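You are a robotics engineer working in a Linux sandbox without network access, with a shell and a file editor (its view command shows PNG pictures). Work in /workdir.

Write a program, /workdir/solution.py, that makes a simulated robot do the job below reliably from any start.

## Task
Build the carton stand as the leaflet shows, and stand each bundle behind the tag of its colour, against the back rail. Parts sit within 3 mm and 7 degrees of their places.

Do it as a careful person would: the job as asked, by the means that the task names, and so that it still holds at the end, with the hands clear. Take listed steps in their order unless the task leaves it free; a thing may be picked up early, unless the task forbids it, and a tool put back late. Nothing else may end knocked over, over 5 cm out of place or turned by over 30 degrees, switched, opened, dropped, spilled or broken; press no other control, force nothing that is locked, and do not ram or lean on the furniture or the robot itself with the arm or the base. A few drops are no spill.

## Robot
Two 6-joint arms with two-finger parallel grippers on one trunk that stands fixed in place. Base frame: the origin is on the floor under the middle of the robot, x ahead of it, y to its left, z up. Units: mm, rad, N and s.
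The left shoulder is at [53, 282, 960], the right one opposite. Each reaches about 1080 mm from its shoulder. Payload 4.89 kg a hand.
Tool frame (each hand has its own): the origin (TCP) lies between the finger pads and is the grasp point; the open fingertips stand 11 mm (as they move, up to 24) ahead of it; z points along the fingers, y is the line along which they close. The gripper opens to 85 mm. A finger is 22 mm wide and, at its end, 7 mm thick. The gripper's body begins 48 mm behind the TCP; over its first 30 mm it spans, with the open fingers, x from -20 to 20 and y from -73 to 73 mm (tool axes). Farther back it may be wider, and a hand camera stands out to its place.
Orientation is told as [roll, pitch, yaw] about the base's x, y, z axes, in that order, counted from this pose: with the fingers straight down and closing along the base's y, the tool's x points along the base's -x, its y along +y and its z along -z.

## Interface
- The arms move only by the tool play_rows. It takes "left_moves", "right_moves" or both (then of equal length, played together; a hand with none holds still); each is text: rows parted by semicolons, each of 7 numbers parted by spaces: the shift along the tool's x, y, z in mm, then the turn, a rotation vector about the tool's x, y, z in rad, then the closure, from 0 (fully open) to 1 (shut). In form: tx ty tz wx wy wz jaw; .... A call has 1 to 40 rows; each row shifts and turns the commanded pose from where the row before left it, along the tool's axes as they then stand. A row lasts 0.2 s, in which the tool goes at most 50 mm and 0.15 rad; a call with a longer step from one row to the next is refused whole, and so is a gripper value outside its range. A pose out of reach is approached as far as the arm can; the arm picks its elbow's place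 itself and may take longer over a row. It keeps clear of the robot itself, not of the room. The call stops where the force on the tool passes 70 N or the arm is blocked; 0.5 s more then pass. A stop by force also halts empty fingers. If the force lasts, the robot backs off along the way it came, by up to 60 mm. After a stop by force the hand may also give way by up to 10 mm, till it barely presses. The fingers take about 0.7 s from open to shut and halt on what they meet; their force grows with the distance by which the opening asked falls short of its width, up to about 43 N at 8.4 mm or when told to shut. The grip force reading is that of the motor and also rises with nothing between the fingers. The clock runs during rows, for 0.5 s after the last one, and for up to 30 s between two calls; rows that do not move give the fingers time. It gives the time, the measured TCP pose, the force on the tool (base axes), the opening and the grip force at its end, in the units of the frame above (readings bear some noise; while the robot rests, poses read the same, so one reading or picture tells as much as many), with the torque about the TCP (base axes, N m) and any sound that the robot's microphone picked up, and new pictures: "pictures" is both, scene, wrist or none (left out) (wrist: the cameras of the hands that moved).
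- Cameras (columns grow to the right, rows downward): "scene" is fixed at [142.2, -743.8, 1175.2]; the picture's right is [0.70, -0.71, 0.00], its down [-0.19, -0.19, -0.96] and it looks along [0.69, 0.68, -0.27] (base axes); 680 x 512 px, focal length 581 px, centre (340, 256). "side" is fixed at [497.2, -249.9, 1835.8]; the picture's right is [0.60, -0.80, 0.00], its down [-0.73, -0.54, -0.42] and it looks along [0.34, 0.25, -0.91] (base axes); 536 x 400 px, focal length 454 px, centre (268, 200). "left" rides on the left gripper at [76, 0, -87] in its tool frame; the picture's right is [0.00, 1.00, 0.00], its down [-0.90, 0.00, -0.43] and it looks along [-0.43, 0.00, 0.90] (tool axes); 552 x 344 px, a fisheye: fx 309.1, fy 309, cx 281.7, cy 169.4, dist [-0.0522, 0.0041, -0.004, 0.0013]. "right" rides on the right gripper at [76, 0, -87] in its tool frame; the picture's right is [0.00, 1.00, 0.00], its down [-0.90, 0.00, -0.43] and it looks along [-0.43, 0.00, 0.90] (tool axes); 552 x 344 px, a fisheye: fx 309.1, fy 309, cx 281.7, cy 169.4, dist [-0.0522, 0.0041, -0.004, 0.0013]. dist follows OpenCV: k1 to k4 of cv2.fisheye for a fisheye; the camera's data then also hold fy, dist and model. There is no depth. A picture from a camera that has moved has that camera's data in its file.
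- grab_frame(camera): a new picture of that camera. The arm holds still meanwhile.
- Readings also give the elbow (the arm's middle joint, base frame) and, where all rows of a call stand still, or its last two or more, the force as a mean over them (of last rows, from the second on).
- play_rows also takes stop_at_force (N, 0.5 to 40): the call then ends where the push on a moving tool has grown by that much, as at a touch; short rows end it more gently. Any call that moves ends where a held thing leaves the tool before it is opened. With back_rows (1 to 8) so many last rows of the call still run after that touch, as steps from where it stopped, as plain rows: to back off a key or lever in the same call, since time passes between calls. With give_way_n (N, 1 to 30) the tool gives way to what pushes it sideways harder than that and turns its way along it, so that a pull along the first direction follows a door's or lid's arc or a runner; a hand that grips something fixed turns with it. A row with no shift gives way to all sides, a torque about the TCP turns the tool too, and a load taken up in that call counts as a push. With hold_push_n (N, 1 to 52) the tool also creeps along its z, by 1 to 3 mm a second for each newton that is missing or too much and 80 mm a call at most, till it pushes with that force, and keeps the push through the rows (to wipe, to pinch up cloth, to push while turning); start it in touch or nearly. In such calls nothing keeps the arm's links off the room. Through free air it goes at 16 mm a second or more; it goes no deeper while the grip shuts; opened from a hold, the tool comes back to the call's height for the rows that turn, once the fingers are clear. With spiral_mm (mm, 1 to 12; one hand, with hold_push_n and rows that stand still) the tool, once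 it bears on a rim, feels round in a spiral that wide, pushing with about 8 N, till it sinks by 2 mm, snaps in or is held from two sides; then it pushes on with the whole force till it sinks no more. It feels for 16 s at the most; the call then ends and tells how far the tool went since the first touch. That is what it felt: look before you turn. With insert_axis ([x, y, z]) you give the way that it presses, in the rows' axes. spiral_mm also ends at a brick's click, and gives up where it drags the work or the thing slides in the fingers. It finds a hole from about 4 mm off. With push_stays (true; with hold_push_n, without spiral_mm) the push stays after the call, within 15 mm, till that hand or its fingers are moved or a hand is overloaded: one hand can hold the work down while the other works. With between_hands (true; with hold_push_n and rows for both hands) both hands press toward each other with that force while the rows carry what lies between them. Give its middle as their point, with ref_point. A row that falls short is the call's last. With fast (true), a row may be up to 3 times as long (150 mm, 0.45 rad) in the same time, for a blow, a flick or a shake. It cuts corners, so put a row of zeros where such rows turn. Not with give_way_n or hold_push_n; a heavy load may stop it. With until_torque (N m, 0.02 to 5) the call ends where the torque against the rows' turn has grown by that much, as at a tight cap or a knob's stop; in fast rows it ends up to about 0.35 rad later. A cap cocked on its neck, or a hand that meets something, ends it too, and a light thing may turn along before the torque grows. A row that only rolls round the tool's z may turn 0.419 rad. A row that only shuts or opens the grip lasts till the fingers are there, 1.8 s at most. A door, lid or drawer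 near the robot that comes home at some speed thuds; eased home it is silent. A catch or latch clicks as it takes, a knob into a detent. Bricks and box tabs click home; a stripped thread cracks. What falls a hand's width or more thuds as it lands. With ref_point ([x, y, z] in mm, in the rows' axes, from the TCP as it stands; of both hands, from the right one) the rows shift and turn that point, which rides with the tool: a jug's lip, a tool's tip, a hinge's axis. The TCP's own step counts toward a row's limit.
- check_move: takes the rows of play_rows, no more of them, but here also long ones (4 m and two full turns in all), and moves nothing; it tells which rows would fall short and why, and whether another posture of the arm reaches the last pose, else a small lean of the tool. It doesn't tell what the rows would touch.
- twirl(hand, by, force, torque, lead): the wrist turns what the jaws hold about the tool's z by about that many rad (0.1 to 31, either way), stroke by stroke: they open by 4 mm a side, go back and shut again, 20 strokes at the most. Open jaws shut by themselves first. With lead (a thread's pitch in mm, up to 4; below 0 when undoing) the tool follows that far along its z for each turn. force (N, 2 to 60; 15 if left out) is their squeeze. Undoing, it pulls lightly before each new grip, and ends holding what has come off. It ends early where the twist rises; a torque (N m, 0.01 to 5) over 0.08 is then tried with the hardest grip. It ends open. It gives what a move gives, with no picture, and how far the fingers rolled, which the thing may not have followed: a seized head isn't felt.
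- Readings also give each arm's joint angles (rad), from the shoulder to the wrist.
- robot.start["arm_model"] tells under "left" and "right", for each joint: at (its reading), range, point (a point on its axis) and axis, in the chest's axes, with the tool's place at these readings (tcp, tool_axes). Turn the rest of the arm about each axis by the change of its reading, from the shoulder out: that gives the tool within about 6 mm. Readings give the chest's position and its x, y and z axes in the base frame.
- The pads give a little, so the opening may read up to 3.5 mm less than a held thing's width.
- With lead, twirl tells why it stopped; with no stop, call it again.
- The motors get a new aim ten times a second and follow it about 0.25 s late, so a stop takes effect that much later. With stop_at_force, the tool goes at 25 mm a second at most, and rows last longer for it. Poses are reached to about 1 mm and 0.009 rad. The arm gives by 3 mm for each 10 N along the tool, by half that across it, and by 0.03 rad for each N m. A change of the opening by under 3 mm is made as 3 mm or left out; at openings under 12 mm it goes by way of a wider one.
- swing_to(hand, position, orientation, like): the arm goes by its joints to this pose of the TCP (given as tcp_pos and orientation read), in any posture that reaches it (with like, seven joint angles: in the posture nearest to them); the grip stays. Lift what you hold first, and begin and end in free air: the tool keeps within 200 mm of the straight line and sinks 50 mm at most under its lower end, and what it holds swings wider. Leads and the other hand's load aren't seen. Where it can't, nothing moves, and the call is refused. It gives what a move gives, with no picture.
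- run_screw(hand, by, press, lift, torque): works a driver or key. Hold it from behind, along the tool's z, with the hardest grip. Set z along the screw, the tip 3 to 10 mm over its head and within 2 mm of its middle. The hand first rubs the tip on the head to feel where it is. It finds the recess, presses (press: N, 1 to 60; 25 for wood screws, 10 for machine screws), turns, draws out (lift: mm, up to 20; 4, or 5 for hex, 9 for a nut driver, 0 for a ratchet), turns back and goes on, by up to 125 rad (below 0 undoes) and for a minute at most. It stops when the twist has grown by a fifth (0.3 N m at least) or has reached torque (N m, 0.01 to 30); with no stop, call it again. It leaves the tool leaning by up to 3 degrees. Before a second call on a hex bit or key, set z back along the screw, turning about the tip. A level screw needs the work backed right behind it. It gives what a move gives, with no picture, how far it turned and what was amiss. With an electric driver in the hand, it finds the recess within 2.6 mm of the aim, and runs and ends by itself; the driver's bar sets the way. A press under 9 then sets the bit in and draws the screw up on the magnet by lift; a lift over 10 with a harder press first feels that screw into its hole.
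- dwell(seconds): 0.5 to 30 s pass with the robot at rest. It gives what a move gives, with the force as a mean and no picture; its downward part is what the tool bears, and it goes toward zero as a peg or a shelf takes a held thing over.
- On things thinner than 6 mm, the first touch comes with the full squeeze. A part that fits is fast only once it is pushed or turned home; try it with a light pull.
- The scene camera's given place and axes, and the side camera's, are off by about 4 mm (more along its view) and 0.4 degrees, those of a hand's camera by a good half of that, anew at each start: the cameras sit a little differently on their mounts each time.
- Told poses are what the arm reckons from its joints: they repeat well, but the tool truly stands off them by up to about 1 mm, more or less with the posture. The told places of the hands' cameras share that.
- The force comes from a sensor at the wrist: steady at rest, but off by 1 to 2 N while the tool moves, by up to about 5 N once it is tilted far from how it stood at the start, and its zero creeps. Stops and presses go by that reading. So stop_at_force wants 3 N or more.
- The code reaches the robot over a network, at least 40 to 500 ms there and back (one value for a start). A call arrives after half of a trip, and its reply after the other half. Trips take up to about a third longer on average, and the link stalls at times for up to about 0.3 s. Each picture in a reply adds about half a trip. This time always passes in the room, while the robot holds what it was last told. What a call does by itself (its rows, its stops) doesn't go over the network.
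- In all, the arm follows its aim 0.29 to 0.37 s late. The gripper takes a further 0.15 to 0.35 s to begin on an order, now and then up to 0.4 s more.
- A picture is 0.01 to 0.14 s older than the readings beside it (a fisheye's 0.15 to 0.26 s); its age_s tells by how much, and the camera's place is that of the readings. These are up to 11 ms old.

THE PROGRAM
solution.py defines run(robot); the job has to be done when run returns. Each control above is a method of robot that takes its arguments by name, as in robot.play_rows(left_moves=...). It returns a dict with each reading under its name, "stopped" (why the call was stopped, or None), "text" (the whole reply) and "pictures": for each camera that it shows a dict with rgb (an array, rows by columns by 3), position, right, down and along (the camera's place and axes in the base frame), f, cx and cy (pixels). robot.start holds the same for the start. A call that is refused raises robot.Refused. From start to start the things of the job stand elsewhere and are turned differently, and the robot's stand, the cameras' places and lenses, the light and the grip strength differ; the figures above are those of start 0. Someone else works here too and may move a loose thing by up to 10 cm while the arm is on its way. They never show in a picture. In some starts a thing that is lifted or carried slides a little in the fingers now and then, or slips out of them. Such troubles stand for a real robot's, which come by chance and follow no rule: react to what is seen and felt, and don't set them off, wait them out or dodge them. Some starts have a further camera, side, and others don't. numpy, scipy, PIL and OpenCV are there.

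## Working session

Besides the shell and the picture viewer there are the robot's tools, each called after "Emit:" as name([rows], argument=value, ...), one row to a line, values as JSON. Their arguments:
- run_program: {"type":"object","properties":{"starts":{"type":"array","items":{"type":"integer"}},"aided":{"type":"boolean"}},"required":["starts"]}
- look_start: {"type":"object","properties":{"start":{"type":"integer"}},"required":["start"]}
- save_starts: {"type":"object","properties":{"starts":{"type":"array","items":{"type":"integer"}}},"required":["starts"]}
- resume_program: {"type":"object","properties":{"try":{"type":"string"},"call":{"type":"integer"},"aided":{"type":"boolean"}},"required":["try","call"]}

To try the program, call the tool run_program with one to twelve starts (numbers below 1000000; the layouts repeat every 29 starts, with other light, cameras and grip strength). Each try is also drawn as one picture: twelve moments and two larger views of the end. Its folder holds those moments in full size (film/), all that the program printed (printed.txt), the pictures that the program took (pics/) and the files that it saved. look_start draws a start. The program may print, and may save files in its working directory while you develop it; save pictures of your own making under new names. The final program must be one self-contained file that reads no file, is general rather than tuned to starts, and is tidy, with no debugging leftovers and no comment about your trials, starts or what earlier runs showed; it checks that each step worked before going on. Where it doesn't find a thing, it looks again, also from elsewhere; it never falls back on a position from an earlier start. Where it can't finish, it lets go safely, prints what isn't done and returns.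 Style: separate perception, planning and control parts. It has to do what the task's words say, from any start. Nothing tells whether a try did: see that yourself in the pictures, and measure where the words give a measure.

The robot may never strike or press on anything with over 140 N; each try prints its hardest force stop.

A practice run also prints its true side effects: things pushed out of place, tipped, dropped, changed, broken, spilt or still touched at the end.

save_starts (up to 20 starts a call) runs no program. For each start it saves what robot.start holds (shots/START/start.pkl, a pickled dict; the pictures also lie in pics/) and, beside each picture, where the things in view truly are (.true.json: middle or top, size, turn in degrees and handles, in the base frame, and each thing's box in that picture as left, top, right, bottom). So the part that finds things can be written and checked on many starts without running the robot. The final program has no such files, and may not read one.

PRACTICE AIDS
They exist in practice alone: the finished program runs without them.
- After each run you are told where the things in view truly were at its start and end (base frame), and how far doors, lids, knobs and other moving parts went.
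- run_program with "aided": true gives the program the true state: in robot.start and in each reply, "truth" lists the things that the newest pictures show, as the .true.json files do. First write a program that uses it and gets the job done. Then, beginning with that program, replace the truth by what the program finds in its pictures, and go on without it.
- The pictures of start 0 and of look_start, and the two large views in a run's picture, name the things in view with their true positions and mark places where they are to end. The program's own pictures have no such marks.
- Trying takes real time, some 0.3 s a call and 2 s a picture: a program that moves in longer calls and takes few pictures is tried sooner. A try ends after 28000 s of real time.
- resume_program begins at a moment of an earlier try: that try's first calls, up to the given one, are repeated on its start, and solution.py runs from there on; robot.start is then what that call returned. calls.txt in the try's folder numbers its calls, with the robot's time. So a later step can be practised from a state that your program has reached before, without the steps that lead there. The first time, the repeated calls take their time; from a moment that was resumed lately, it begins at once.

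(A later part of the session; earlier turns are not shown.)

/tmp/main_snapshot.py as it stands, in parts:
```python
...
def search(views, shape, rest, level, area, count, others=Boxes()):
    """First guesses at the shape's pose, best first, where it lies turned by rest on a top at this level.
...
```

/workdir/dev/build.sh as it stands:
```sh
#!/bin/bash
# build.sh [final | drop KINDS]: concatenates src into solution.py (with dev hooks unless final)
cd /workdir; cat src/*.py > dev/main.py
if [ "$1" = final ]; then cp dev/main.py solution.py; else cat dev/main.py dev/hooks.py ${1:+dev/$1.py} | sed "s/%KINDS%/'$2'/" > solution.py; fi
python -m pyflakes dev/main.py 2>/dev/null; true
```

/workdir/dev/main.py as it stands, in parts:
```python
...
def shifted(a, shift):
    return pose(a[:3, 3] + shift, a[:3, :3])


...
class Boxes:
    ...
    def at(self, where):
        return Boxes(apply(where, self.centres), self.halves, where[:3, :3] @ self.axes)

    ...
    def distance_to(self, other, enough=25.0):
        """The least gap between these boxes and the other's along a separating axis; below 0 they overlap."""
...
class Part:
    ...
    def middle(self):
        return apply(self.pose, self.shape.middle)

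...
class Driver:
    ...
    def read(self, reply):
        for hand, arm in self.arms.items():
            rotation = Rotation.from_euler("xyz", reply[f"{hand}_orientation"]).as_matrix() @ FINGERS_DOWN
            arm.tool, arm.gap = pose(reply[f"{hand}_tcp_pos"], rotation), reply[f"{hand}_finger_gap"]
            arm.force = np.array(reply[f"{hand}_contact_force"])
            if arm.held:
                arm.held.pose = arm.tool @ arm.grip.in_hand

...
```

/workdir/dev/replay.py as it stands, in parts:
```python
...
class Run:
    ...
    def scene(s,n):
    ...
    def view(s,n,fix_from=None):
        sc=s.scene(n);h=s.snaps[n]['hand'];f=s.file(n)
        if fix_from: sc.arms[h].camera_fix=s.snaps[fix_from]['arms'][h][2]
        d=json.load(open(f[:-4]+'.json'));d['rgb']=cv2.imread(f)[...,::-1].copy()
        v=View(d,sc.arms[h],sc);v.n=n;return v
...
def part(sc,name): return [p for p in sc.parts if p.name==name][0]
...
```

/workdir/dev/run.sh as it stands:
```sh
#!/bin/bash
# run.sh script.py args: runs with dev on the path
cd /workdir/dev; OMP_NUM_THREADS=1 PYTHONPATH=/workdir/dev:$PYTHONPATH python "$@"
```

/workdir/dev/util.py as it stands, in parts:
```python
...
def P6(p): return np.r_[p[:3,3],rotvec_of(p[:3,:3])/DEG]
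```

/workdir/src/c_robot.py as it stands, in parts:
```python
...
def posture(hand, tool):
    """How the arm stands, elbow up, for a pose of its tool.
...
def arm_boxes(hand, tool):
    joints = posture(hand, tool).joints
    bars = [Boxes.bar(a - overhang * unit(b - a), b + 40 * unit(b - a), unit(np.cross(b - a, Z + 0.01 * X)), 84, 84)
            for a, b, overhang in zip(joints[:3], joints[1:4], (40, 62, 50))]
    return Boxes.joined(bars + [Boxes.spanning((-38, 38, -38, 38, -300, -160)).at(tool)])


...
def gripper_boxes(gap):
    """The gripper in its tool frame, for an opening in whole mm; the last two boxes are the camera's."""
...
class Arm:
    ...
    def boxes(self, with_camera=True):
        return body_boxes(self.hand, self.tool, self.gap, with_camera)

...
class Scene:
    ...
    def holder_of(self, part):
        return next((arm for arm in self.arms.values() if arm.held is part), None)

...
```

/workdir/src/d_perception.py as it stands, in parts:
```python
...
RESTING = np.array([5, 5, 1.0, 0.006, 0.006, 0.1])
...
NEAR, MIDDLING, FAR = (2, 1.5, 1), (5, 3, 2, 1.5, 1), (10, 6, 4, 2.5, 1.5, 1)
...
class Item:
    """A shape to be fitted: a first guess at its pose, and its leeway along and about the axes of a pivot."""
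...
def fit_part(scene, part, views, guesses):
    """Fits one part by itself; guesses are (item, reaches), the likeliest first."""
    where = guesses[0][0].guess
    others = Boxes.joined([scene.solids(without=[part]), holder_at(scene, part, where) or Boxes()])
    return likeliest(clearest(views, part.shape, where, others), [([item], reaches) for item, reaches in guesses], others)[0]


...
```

View /workdir/dev/a.png

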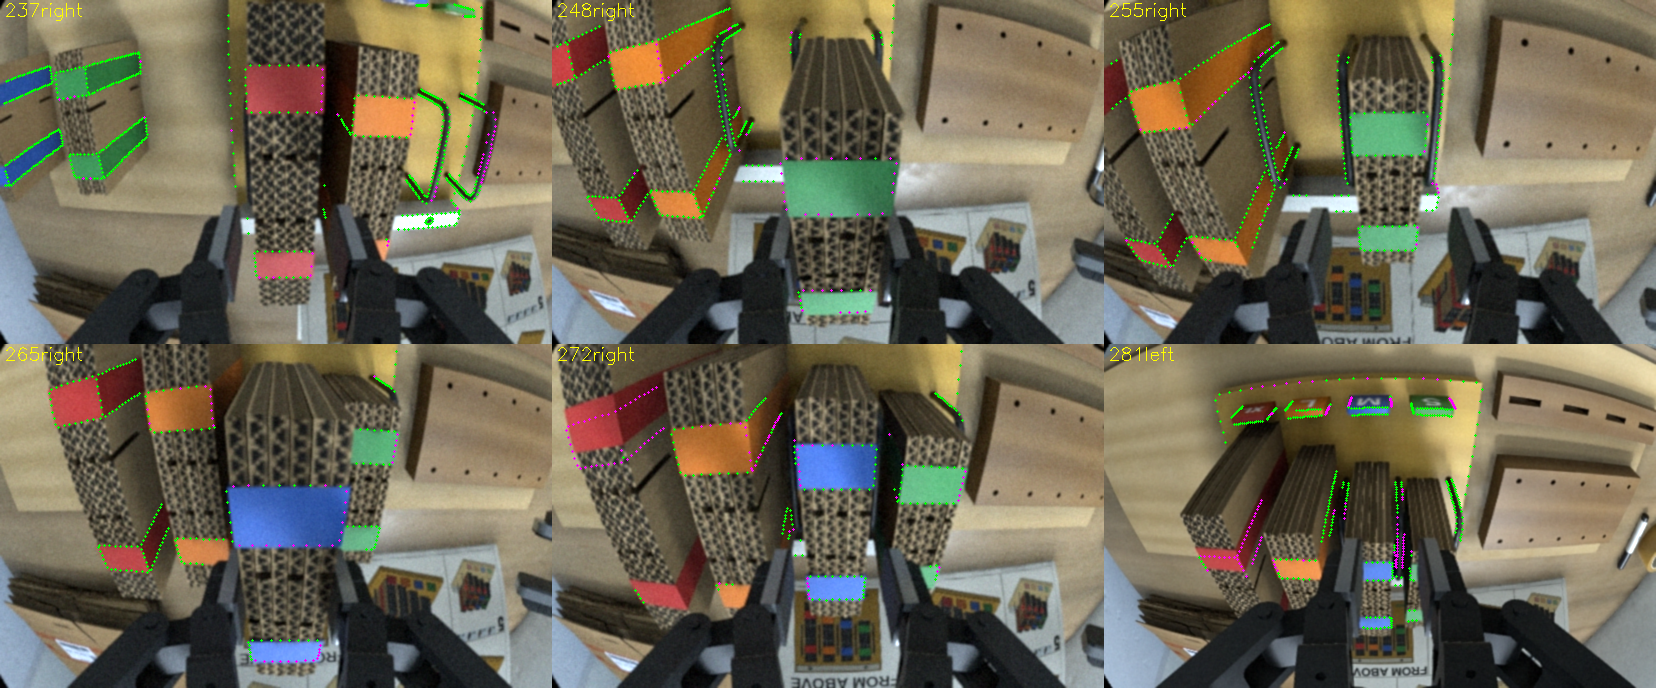

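```bash
cd /workdir/dev; cat > /tmp/t.py <<'EOF'
from replay import *
import re
for name in ('019_start34','021_start53'):
    r=Run(name);L=open(r.dir+'/log.txt').read()
    lo=int(re.search(r'\[ *(\d+) +\d+s\] SEAT red bundle',L)[1])
    print(name);print('\n'.join(l[:150] for l in L.splitlines() if re.search(r'(PUT|SEAT|FOUND).* bundle',l)))
    ref=None
    for n in sorted(r.snaps):
        if lo<=n<=lo+60:
            sc=r.scene(n);v=r.view(n);v.scene=sc;p=part(sc,'red bundle')
            if p.pose is None or sc.holder_of(p): continue
            x=fit_part(sc,p,[v],[(Item(p.shape,shifted(p.pose,-s*X),l),re_) for s in (0,8,16) for l,re_ in ((RESTING,MIDDLING),)])
            if x.count>30: print('  ',n,v.hand,'%.2f'%x.support,x.count,P6(x.pose))
EOF
./run.sh /tmp/t.py; grep -n "def arm_boxes" -B32 -A22 ../src/c_robot.py | sed -n 1,60p
```

```text
019_start34
[357   908s] PUT  orange bundle right cost  1.3 site [  0.   0. 109.] w34 tilt  0 roll   13 str 771 room 9.0 open 52 lean 0 cpu 0.0
[368   934s] SEAT orange bundle [ 0.41 -0.73  0.49 -0.24  0.18 -0.03] base [835.05 -70.52 780.27   0.    -0.    -0.05] 
[374   952s] PUT  red bundle    right cost  6.8 site [  0.   0. 123.] w34 tilt  0 roll   10 str 747 room 1.8 open 39 lean 0 cpu 0.1
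[385   977s] SEAT red bundle [ 0.27 -0.28  1.02 -0.2   0.19 -0.08] base [835.02 -70.9  780.27   0.    -0.    -0.09] 
[391   993s] PUT  green bundle  right cost  1.6 site [ 0.  0. 87.] w34 tilt 10 roll   20 str 786 room 8.8 open 52 lean 0 cpu 0.0
[403  1025s] SEAT green bundle [ 0.39  0.2  -0.09 -0.28  0.1  -0.06] base [834.96 -70.67 780.27   0.    -0.    -0.07] 
[409  1043s] PUT  blue bundle   right cost  5.5 site [ 0.  0. 97.] w34 tilt 10 roll   17 str 755 room 2.2 open 39 lean 0 cpu 0.0
[420  1070s] SEAT blue bundle [-0.82 -0.36 -0.08 -0.02  0.18 -0.16] base [835.09 -70.5  780.27   0.    -0.    -0.12] 
   385 right 1.00 56 [ 845.4  -149.66  781.1    -0.24    0.28   -0.21]
   388 right 0.96 81 [ 844.86 -150.82  781.04   -0.22    0.15    0.68]
   396 right 1.00 74 [ 845.59 -149.58  780.95   -0.25    0.14   -0.39]
   403 right 1.00 59 [ 828.76 -150.69  781.01   -0.22    0.06    1.94]
   413 right 1.00 86 [ 828.19 -150.75  781.12   -0.25    0.17    2.28]
   420 right 1.00 99 [ 829.   -150.83  780.88   -0.33    0.      2.36]
   423 right 0.97 110 [ 827.97 -151.08  780.96   -0.27    0.14    2.19]
   425 right 0.99 171 [ 828.71 -151.07  780.55   -0.11    0.09    2.49]
   427 right 0.98 118 [ 827.53 -152.27  781.06   -0.16    0.11    2.68]
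   429 left 0.99 96 [ 827.21 -150.83  781.27   -0.18    0.1     1.84]
   433 left 0.96 56 [ 827.54 -150.75  780.77   -0.18    0.19    1.39]
021_start53
[208   453s] PUT  orange bundle right cost  1.4 site [-13.   0. 109.] w34 tilt 10 roll   18 str 779 room 9.0 open 52 lean 0 cpu 0.0
[219   475s] SEAT orange bundle [ 0.33 -0.47  0.28  0.09  0.05 -0.2 ] base [856.59  28.33 780.68  -0.    -0.     2.18] 
[225   490s] PUT  red bundle    right cost  8.7 site [-13.   0. 123.] w34 tilt 10 roll   14 str 750 room 1.4 open 39 lean 0 cpu 0.0
[236   511s] SEAT red bundle [ 0.14 -0.17  0.31 -0.13  0.07 -0.15] base [856.74  28.33 780.68   0.     0.     2.14] 
[242   525s] PUT  green bundle  right cost  2.6 site [ 0.  0. 87.] w34 tilt 30 roll   23 str 785 room 6.5 open 52 lean 0 cpu 0.0
[254   554s] SEAT green bundle [ 0.3  -0.06  0.17 -0.1  -0.06 -0.24] base [856.43  28.33 780.68  -0.     0.     2.18] 
[260   570s] PUT  blue bundle   right cost  6.0 site [  0.   0. 103.] w34 tilt 20 roll   20 str 783 room 2.1 open 39 lean 0 cpu 0.0
[271   593s] SEAT blue bundle [-0.43 -0.01 -0.   -0.1   0.06 -0.18] base [856.75  28.08 780.68   0.    -0.     2.18] 
[284   614s] FOUND red bundle [858. -51. 849.] up [-0. -0.  1.]
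[290   632s] PUT  red bundle    right cost  7.5 site [-13.   0. 123.] w34 tilt 10 roll   14 str 751 room 1.6 open 39 lean 0 cpu 0.0
[301   652s] SEAT red bundle [ 0.37  0.02  0.53 -0.37  0.06 -0.1 ] base [856.88  28.19 780.68   0.     0.     2.23] 
   236 right 1.00 56 [869.78 -48.92 781.02  -0.03   0.08   2.04]
   239 right 1.00 102 [869.4  -49.17 780.82  -0.02   0.03   2.27]
   247 right 1.00 41 [868.89 -48.43 780.93  -0.16   0.09   1.45]
   254 right 0.97 38 [869.26 -48.54 780.77  -0.12   0.07   1.64]
   264 right 1.00 90 [869.3  -49.27 780.8   -0.17   0.14   2.03]
   270 left 1.00 35 [858.69 -52.18 781.12  -0.13   0.03   3.64]
   271 right 1.00 84 [857.7  -50.77 780.85  -0.09   0.05   3.18]
   274 right 0.98 134 [858.84 -51.22 780.43  -0.18   0.     3.31]
   276 right 1.00 172 [857.56 -50.48 780.83  -0.04   0.06   3.27]
   278 right 0.98 117 [858.2  -50.39 780.79  -0.01   0.06   3.2 ]
   280 left 0.99 96 [858.9  -51.78 780.98  -0.08  -0.03   2.48]
   284 left 0.96 53 [859.81 -52.88 780.54  -0.12   0.07   2.96]
   287 right 1.00 56 [857.27 -50.54 780.96  -0.02   0.16   3.21]
7-FULL_GAP = 85.0
8-CAMERA_ON_TOOL = pose((76, 0, -87), np.column_stack([Y, unit(np.array([-0.902, 0, -0.431])),
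9-                                                     unit(np.array([-0.431, 0, 0.902]))]))
10-
11-Posture = namedtuple("Posture", "stretch bend roll joints")
12-
13-
14-def posture(hand, tool):
15-    """How the arm stands, elbow up, for a pose of its tool.
16-
17-    stretch is the distance that the upper arm and the forearm span, bend the sine of the middle
18-    wrist joint, roll the last joint's angle, joints the points from the elbow to the gripper.
19-    """
20-    inward = -1.0 if hand == "left" else 1.0
21-    pointing = tool[:3, 2]
22-    centre = tool[:3, 3] - WRIST_TO_TCP * pointing - SHOULDERS[hand]
23-    heading = np.arctan2(centre[1], centre[0]) - inward * np.arcsin(min(1.0, WRIST_INSET / np.hypot(*centre[:2])))
24-    ahead = np.array([np.cos(heading), np.sin(heading), 0])
25-    aside = np.array([-ahead[1], ahead[0], 0])
26-    link = np.array([-pointing[2] * aside[1], pointing[2] * aside[0], pointing[0] * aside[1] - pointing[1] * aside[0]])
27-    bend = np.linalg.norm(link)
28-    link = link / (bend + 1e-9)
29-    wrist = centre - WRIST_LINK * link
30-    stretch = np.hypot(wrist @ ahead, wrist[2])
31-    cosine = (stretch ** 2 + UPPER_ARM ** 2 - FOREARM ** 2) / (2 * stretch * UPPER_ARM)
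32-    rise = np.arctan2(wrist[2], wrist @ ahead) + np.arccos(np.clip(cosine, -1, 1))
33-    elbow = UPPER_ARM * (np.cos(rise) * ahead + np.sin(rise) * Z) + inward * FOREARM_INSET * aside
34-    joints = [elbow, wrist - inward * (WRIST_INSET - FOREARM_INSET) * aside, wrist, centre, centre + 130 * pointing]
35-    roll = np.arctan2(link @ tool[:3, 1], -link @ tool[:3, 0])
36-    return Posture(stretch, bend, roll, np.array(joints) + SHOULDERS[hand])
37-
38-
39:def arm_boxes(hand, tool):
40-    joints = posture(hand, tool).joints
41-    bars = [Boxes.bar(a - overhang * unit(b - a), b + 40 * unit(b - a), unit(np.cross(b - a, Z + 0.01 * X)), 84, 84)
42-            for a, b, overhang in zip(joints[:3], joints[1:4], (40, 62, 50))]
43-    return Boxes.joined(bars + [Boxes.spanning((-38, 38, -38, 38, -300, -160)).at(tool)])
44-
45-
46-def fingertip(gap):
47-    """How far the fingertips stand ahead of the TCP at this opening."""
48-    return 24.3 - 57.5 * (1 - np.sqrt(1 - ((gap / 2 - 5.5) / 57.5) ** 2))
49-
50-
51-@lru_cache(maxsize=None)
52-def gripper_boxes(gap):
53-    """The gripper in its tool frame, for an opening in whole mm; the last two boxes are the camera's."""
54-    tip, inner = fingertip(gap), gap / 2
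55-    elbow_y, elbow_z = np.interp(gap, (0, 43, 85), (57, 62, 63)), np.interp(gap, (0, 43, 85), (-65, -77, -90))
56-    parts = []
57-    for s in (1, -1):
58-        parts += [Boxes.spanning((-11, 11, s * inner, s * (inner + 7.5), tip - 38, tip),
59-                                 (-10, 10, s * (inner + 7.5), s * (inner + 13.5), tip - 41, tip - 5.5),
60-                                 (-15, 15, s * (inner + 1), s * (inner + 31), tip - 54, tip - 42)),
61-                  Boxes.bar((0, s * (inner + 26), tip - 47), (0, s * elbow_y, elbow_z), X, 27, 12),
```

```bash
cd /workdir/dev; sed -n 1,8p ../src/c_robot.py; cat > /tmp/t.py <<'EOF'
from replay import *
for name,n,dz in (('043_start92',272,50),('021_start53',271,50),('019_start34',403,50)):
    r=Run(name);sc=r.scene(n);arm=sc.arms['right'];red=part(sc,'red bundle')
    tool=shifted(arm.tool,dz*arm.tool[:3,2])
    print(name,tool[:3,3].round(),'axes',tool[:3,:3].T.round(2).tolist(),'red',red.middle().round())
    print(posture('right',tool).joints.round())
    print('dist arm',arm_boxes('right',tool).distance_to(red.boxes()).round(),'gripper',gripper_boxes(39).at(tool).distance_to(red.boxes()).round(),'left',sc.arms['left'].boxes().distance_to(red.boxes()).round())
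EOF
./run.sh /tmp/t.py; grep -E "^ *(26[5-9]|27[0-1])[ .:]" ../runs/043_start92/calls.txt | cut -c1-260; ls ../runs/043_start92/film; grep -E "^\[(39[5-9]|40[0-3]) " ../runs/019_start34/log.txt | grep play | cut -c1-200
```

```text
# ---- The arm and the hand ------------------------------------------------------------

SHOULDERS = {"left": np.array([60.0, 420.0, 960.0]), "right": np.array([60.0, -420.0, 960.0])}
UPPER_ARM, FOREARM, WRIST_LINK, WRIST_TO_TCP = 425.0, 392.0, 100.0, 242.0
WRIST_INSET, FOREARM_INSET = 134.0, 7.0
FINGERS_DOWN = np.diag([-1.0, 1.0, -1.0])
FULL_GAP = 85.0
CAMERA_ON_TOOL = pose((76, 0, -87), np.column_stack([Y, unit(np.array([-0.902, 0, -0.431])),
043_start92 [865. -43. 889.] axes [[-0.98, 0.0, -0.17], [0.0, 1.0, 0.0], [0.17, 0.0, -0.98]] red [ 846. -148.  849.]
[[ 399. -308. 1190.]
 [ 766. -194. 1111.]
 [ 728.  -73. 1111.]
 [ 823.  -44. 1128.]
 [ 845.  -43. 1000.]]
265 584.6 s grab_frame
266 589.6 s play_rows
267 591.5 s play_rows
268 593.5 s play_rows
269 595.0 s play_rows
270 597.4 s play_rows
271 597.4 s grab_frame
00_0s.png
01_36s.png
02_69s.png
03_103s.png
04_132s.png
05_173s.png
06_236s.png
07_299s.png
08_373s.png
09_467s.png
10_582s.png
11_688s.png
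[397  1015s]    play right 20 {'stop_at_force': 5} at [870.2   7.6 881.3] err [ 0.92  0.25  0.1   0.03 -0.09  0.08] F [ 1.3 -0.6 -0.4] gap 34.1 12.2  
[398  1018s]    play right 6 {'stop_at_force': 4} at [873.6   7.7 880.9] err [-0.18  0.36 -0.3   0.03  0.02  0.08] F [ 0.3  0.2 -1.3] gap 34.1 11.8  
[399  1020s]    play right 5 {'stop_at_force': 5} at [873.9   7.8 879.2] err [0.12 0.46 1.5  0.03 0.02 0.08] F [1.7 0.8 2.9] gap 34.1 12.3  
[400  1022s]    play right 3  at [873.7   7.7 877.3] err [-0.08  0.36 -0.4   0.03  0.02  0.08] F [ 2.   0.3 -0.2] gap 52.4 0.1  
[401  1025s]    play right 8  at [865.    7.5 925.9] err [-0.1   0.14 -1.04  0.03  0.02  0.08] F [ 1.4 -0.6 -1.1] gap 52.4 0.0  Traceback (most recent call last):
  File "/tmp/t.py", line 7, in <module>
    print('dist arm',arm_boxes('right',tool).distance_to(red.boxes()).round(),'gripper',gripper_boxes(39).at(tool).distance_to(red.boxes()).round(),'left',sc.arms['left'].boxes().distance_to(red.boxes()).round())
                     ^^^^^^^^^^^^^^^^^^^^^^^^^^^^^^^^^^^^^^^^^^^^^^^^^^^^^^
AttributeError: 'float' object has no attribute 'round'
```

```bash
cd /workdir; dev/build.sh final; diff -r src old/src_043 && echo same; wc -l solution.py; python -m pyflakes solution.py; python -c "import solution; print(solution.run)"; grep -n -i "open(\|pickle\|truth\|import \|print(\|debug\|trial [0-9]\|start [0-9]" solution.py; sed -n 1,32p solution.py; awk 'length>140' solution.py | wc -l; rm -rf __pycache__
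```

```text
same
2237 solution.py
<function run at 0x7ff55cb85d00>
11:import itertools
12:from collections import namedtuple
13:from contextlib import suppress
14:from functools import cached_property, lru_cache
16:import cv2
17:import numpy as np
18:from scipy.ndimage import distance_transform_edt
19:from scipy.spatial.transform import Rotation
2204:                print(f"Looking again: {trouble}.")
2235:        print("The stand is built, and each bundle stands behind its tag against the back rail.")
2237:        print(f"Not done: {', '.join(undone) or 'the last look over the stand'}.")
"""Builds the carton stand as its leaflet shows and stands the four bundles in it.

The parts of the program, in order:
  geometry    poses, boxes, the kit as the leaflet gives it, the arm and the hand
  perception  finds the parts in the hand cameras' pictures and fits their shapes to the edges
  planning    chooses grasps, viewpoints and paths that are in reach and keep clear
  control     plays the planned motions on the robot
  job         takes the leaflet's steps in order and checks each one
Units are mm, rad and N. A pose is a 4 x 4 matrix in the robot's base frame.
"""
import itertools
from collections import namedtuple
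from contextlib import suppress
from functools import cached_property, lru_cache

import cv2
import numpy as np
from scipy.ndimage import distance_transform_edt
from scipy.spatial.transform import Rotation

# ======================================================================================
# Geometry
# ======================================================================================

X, Y, Z = np.eye(3)
DEG = np.pi / 180
HANDS = ("left", "right")


def unit(v):
    return v / (np.linalg.norm(v, axis=-1, keepdims=True) + 1e-12)
0
python3.13: No module named pyflakes
```

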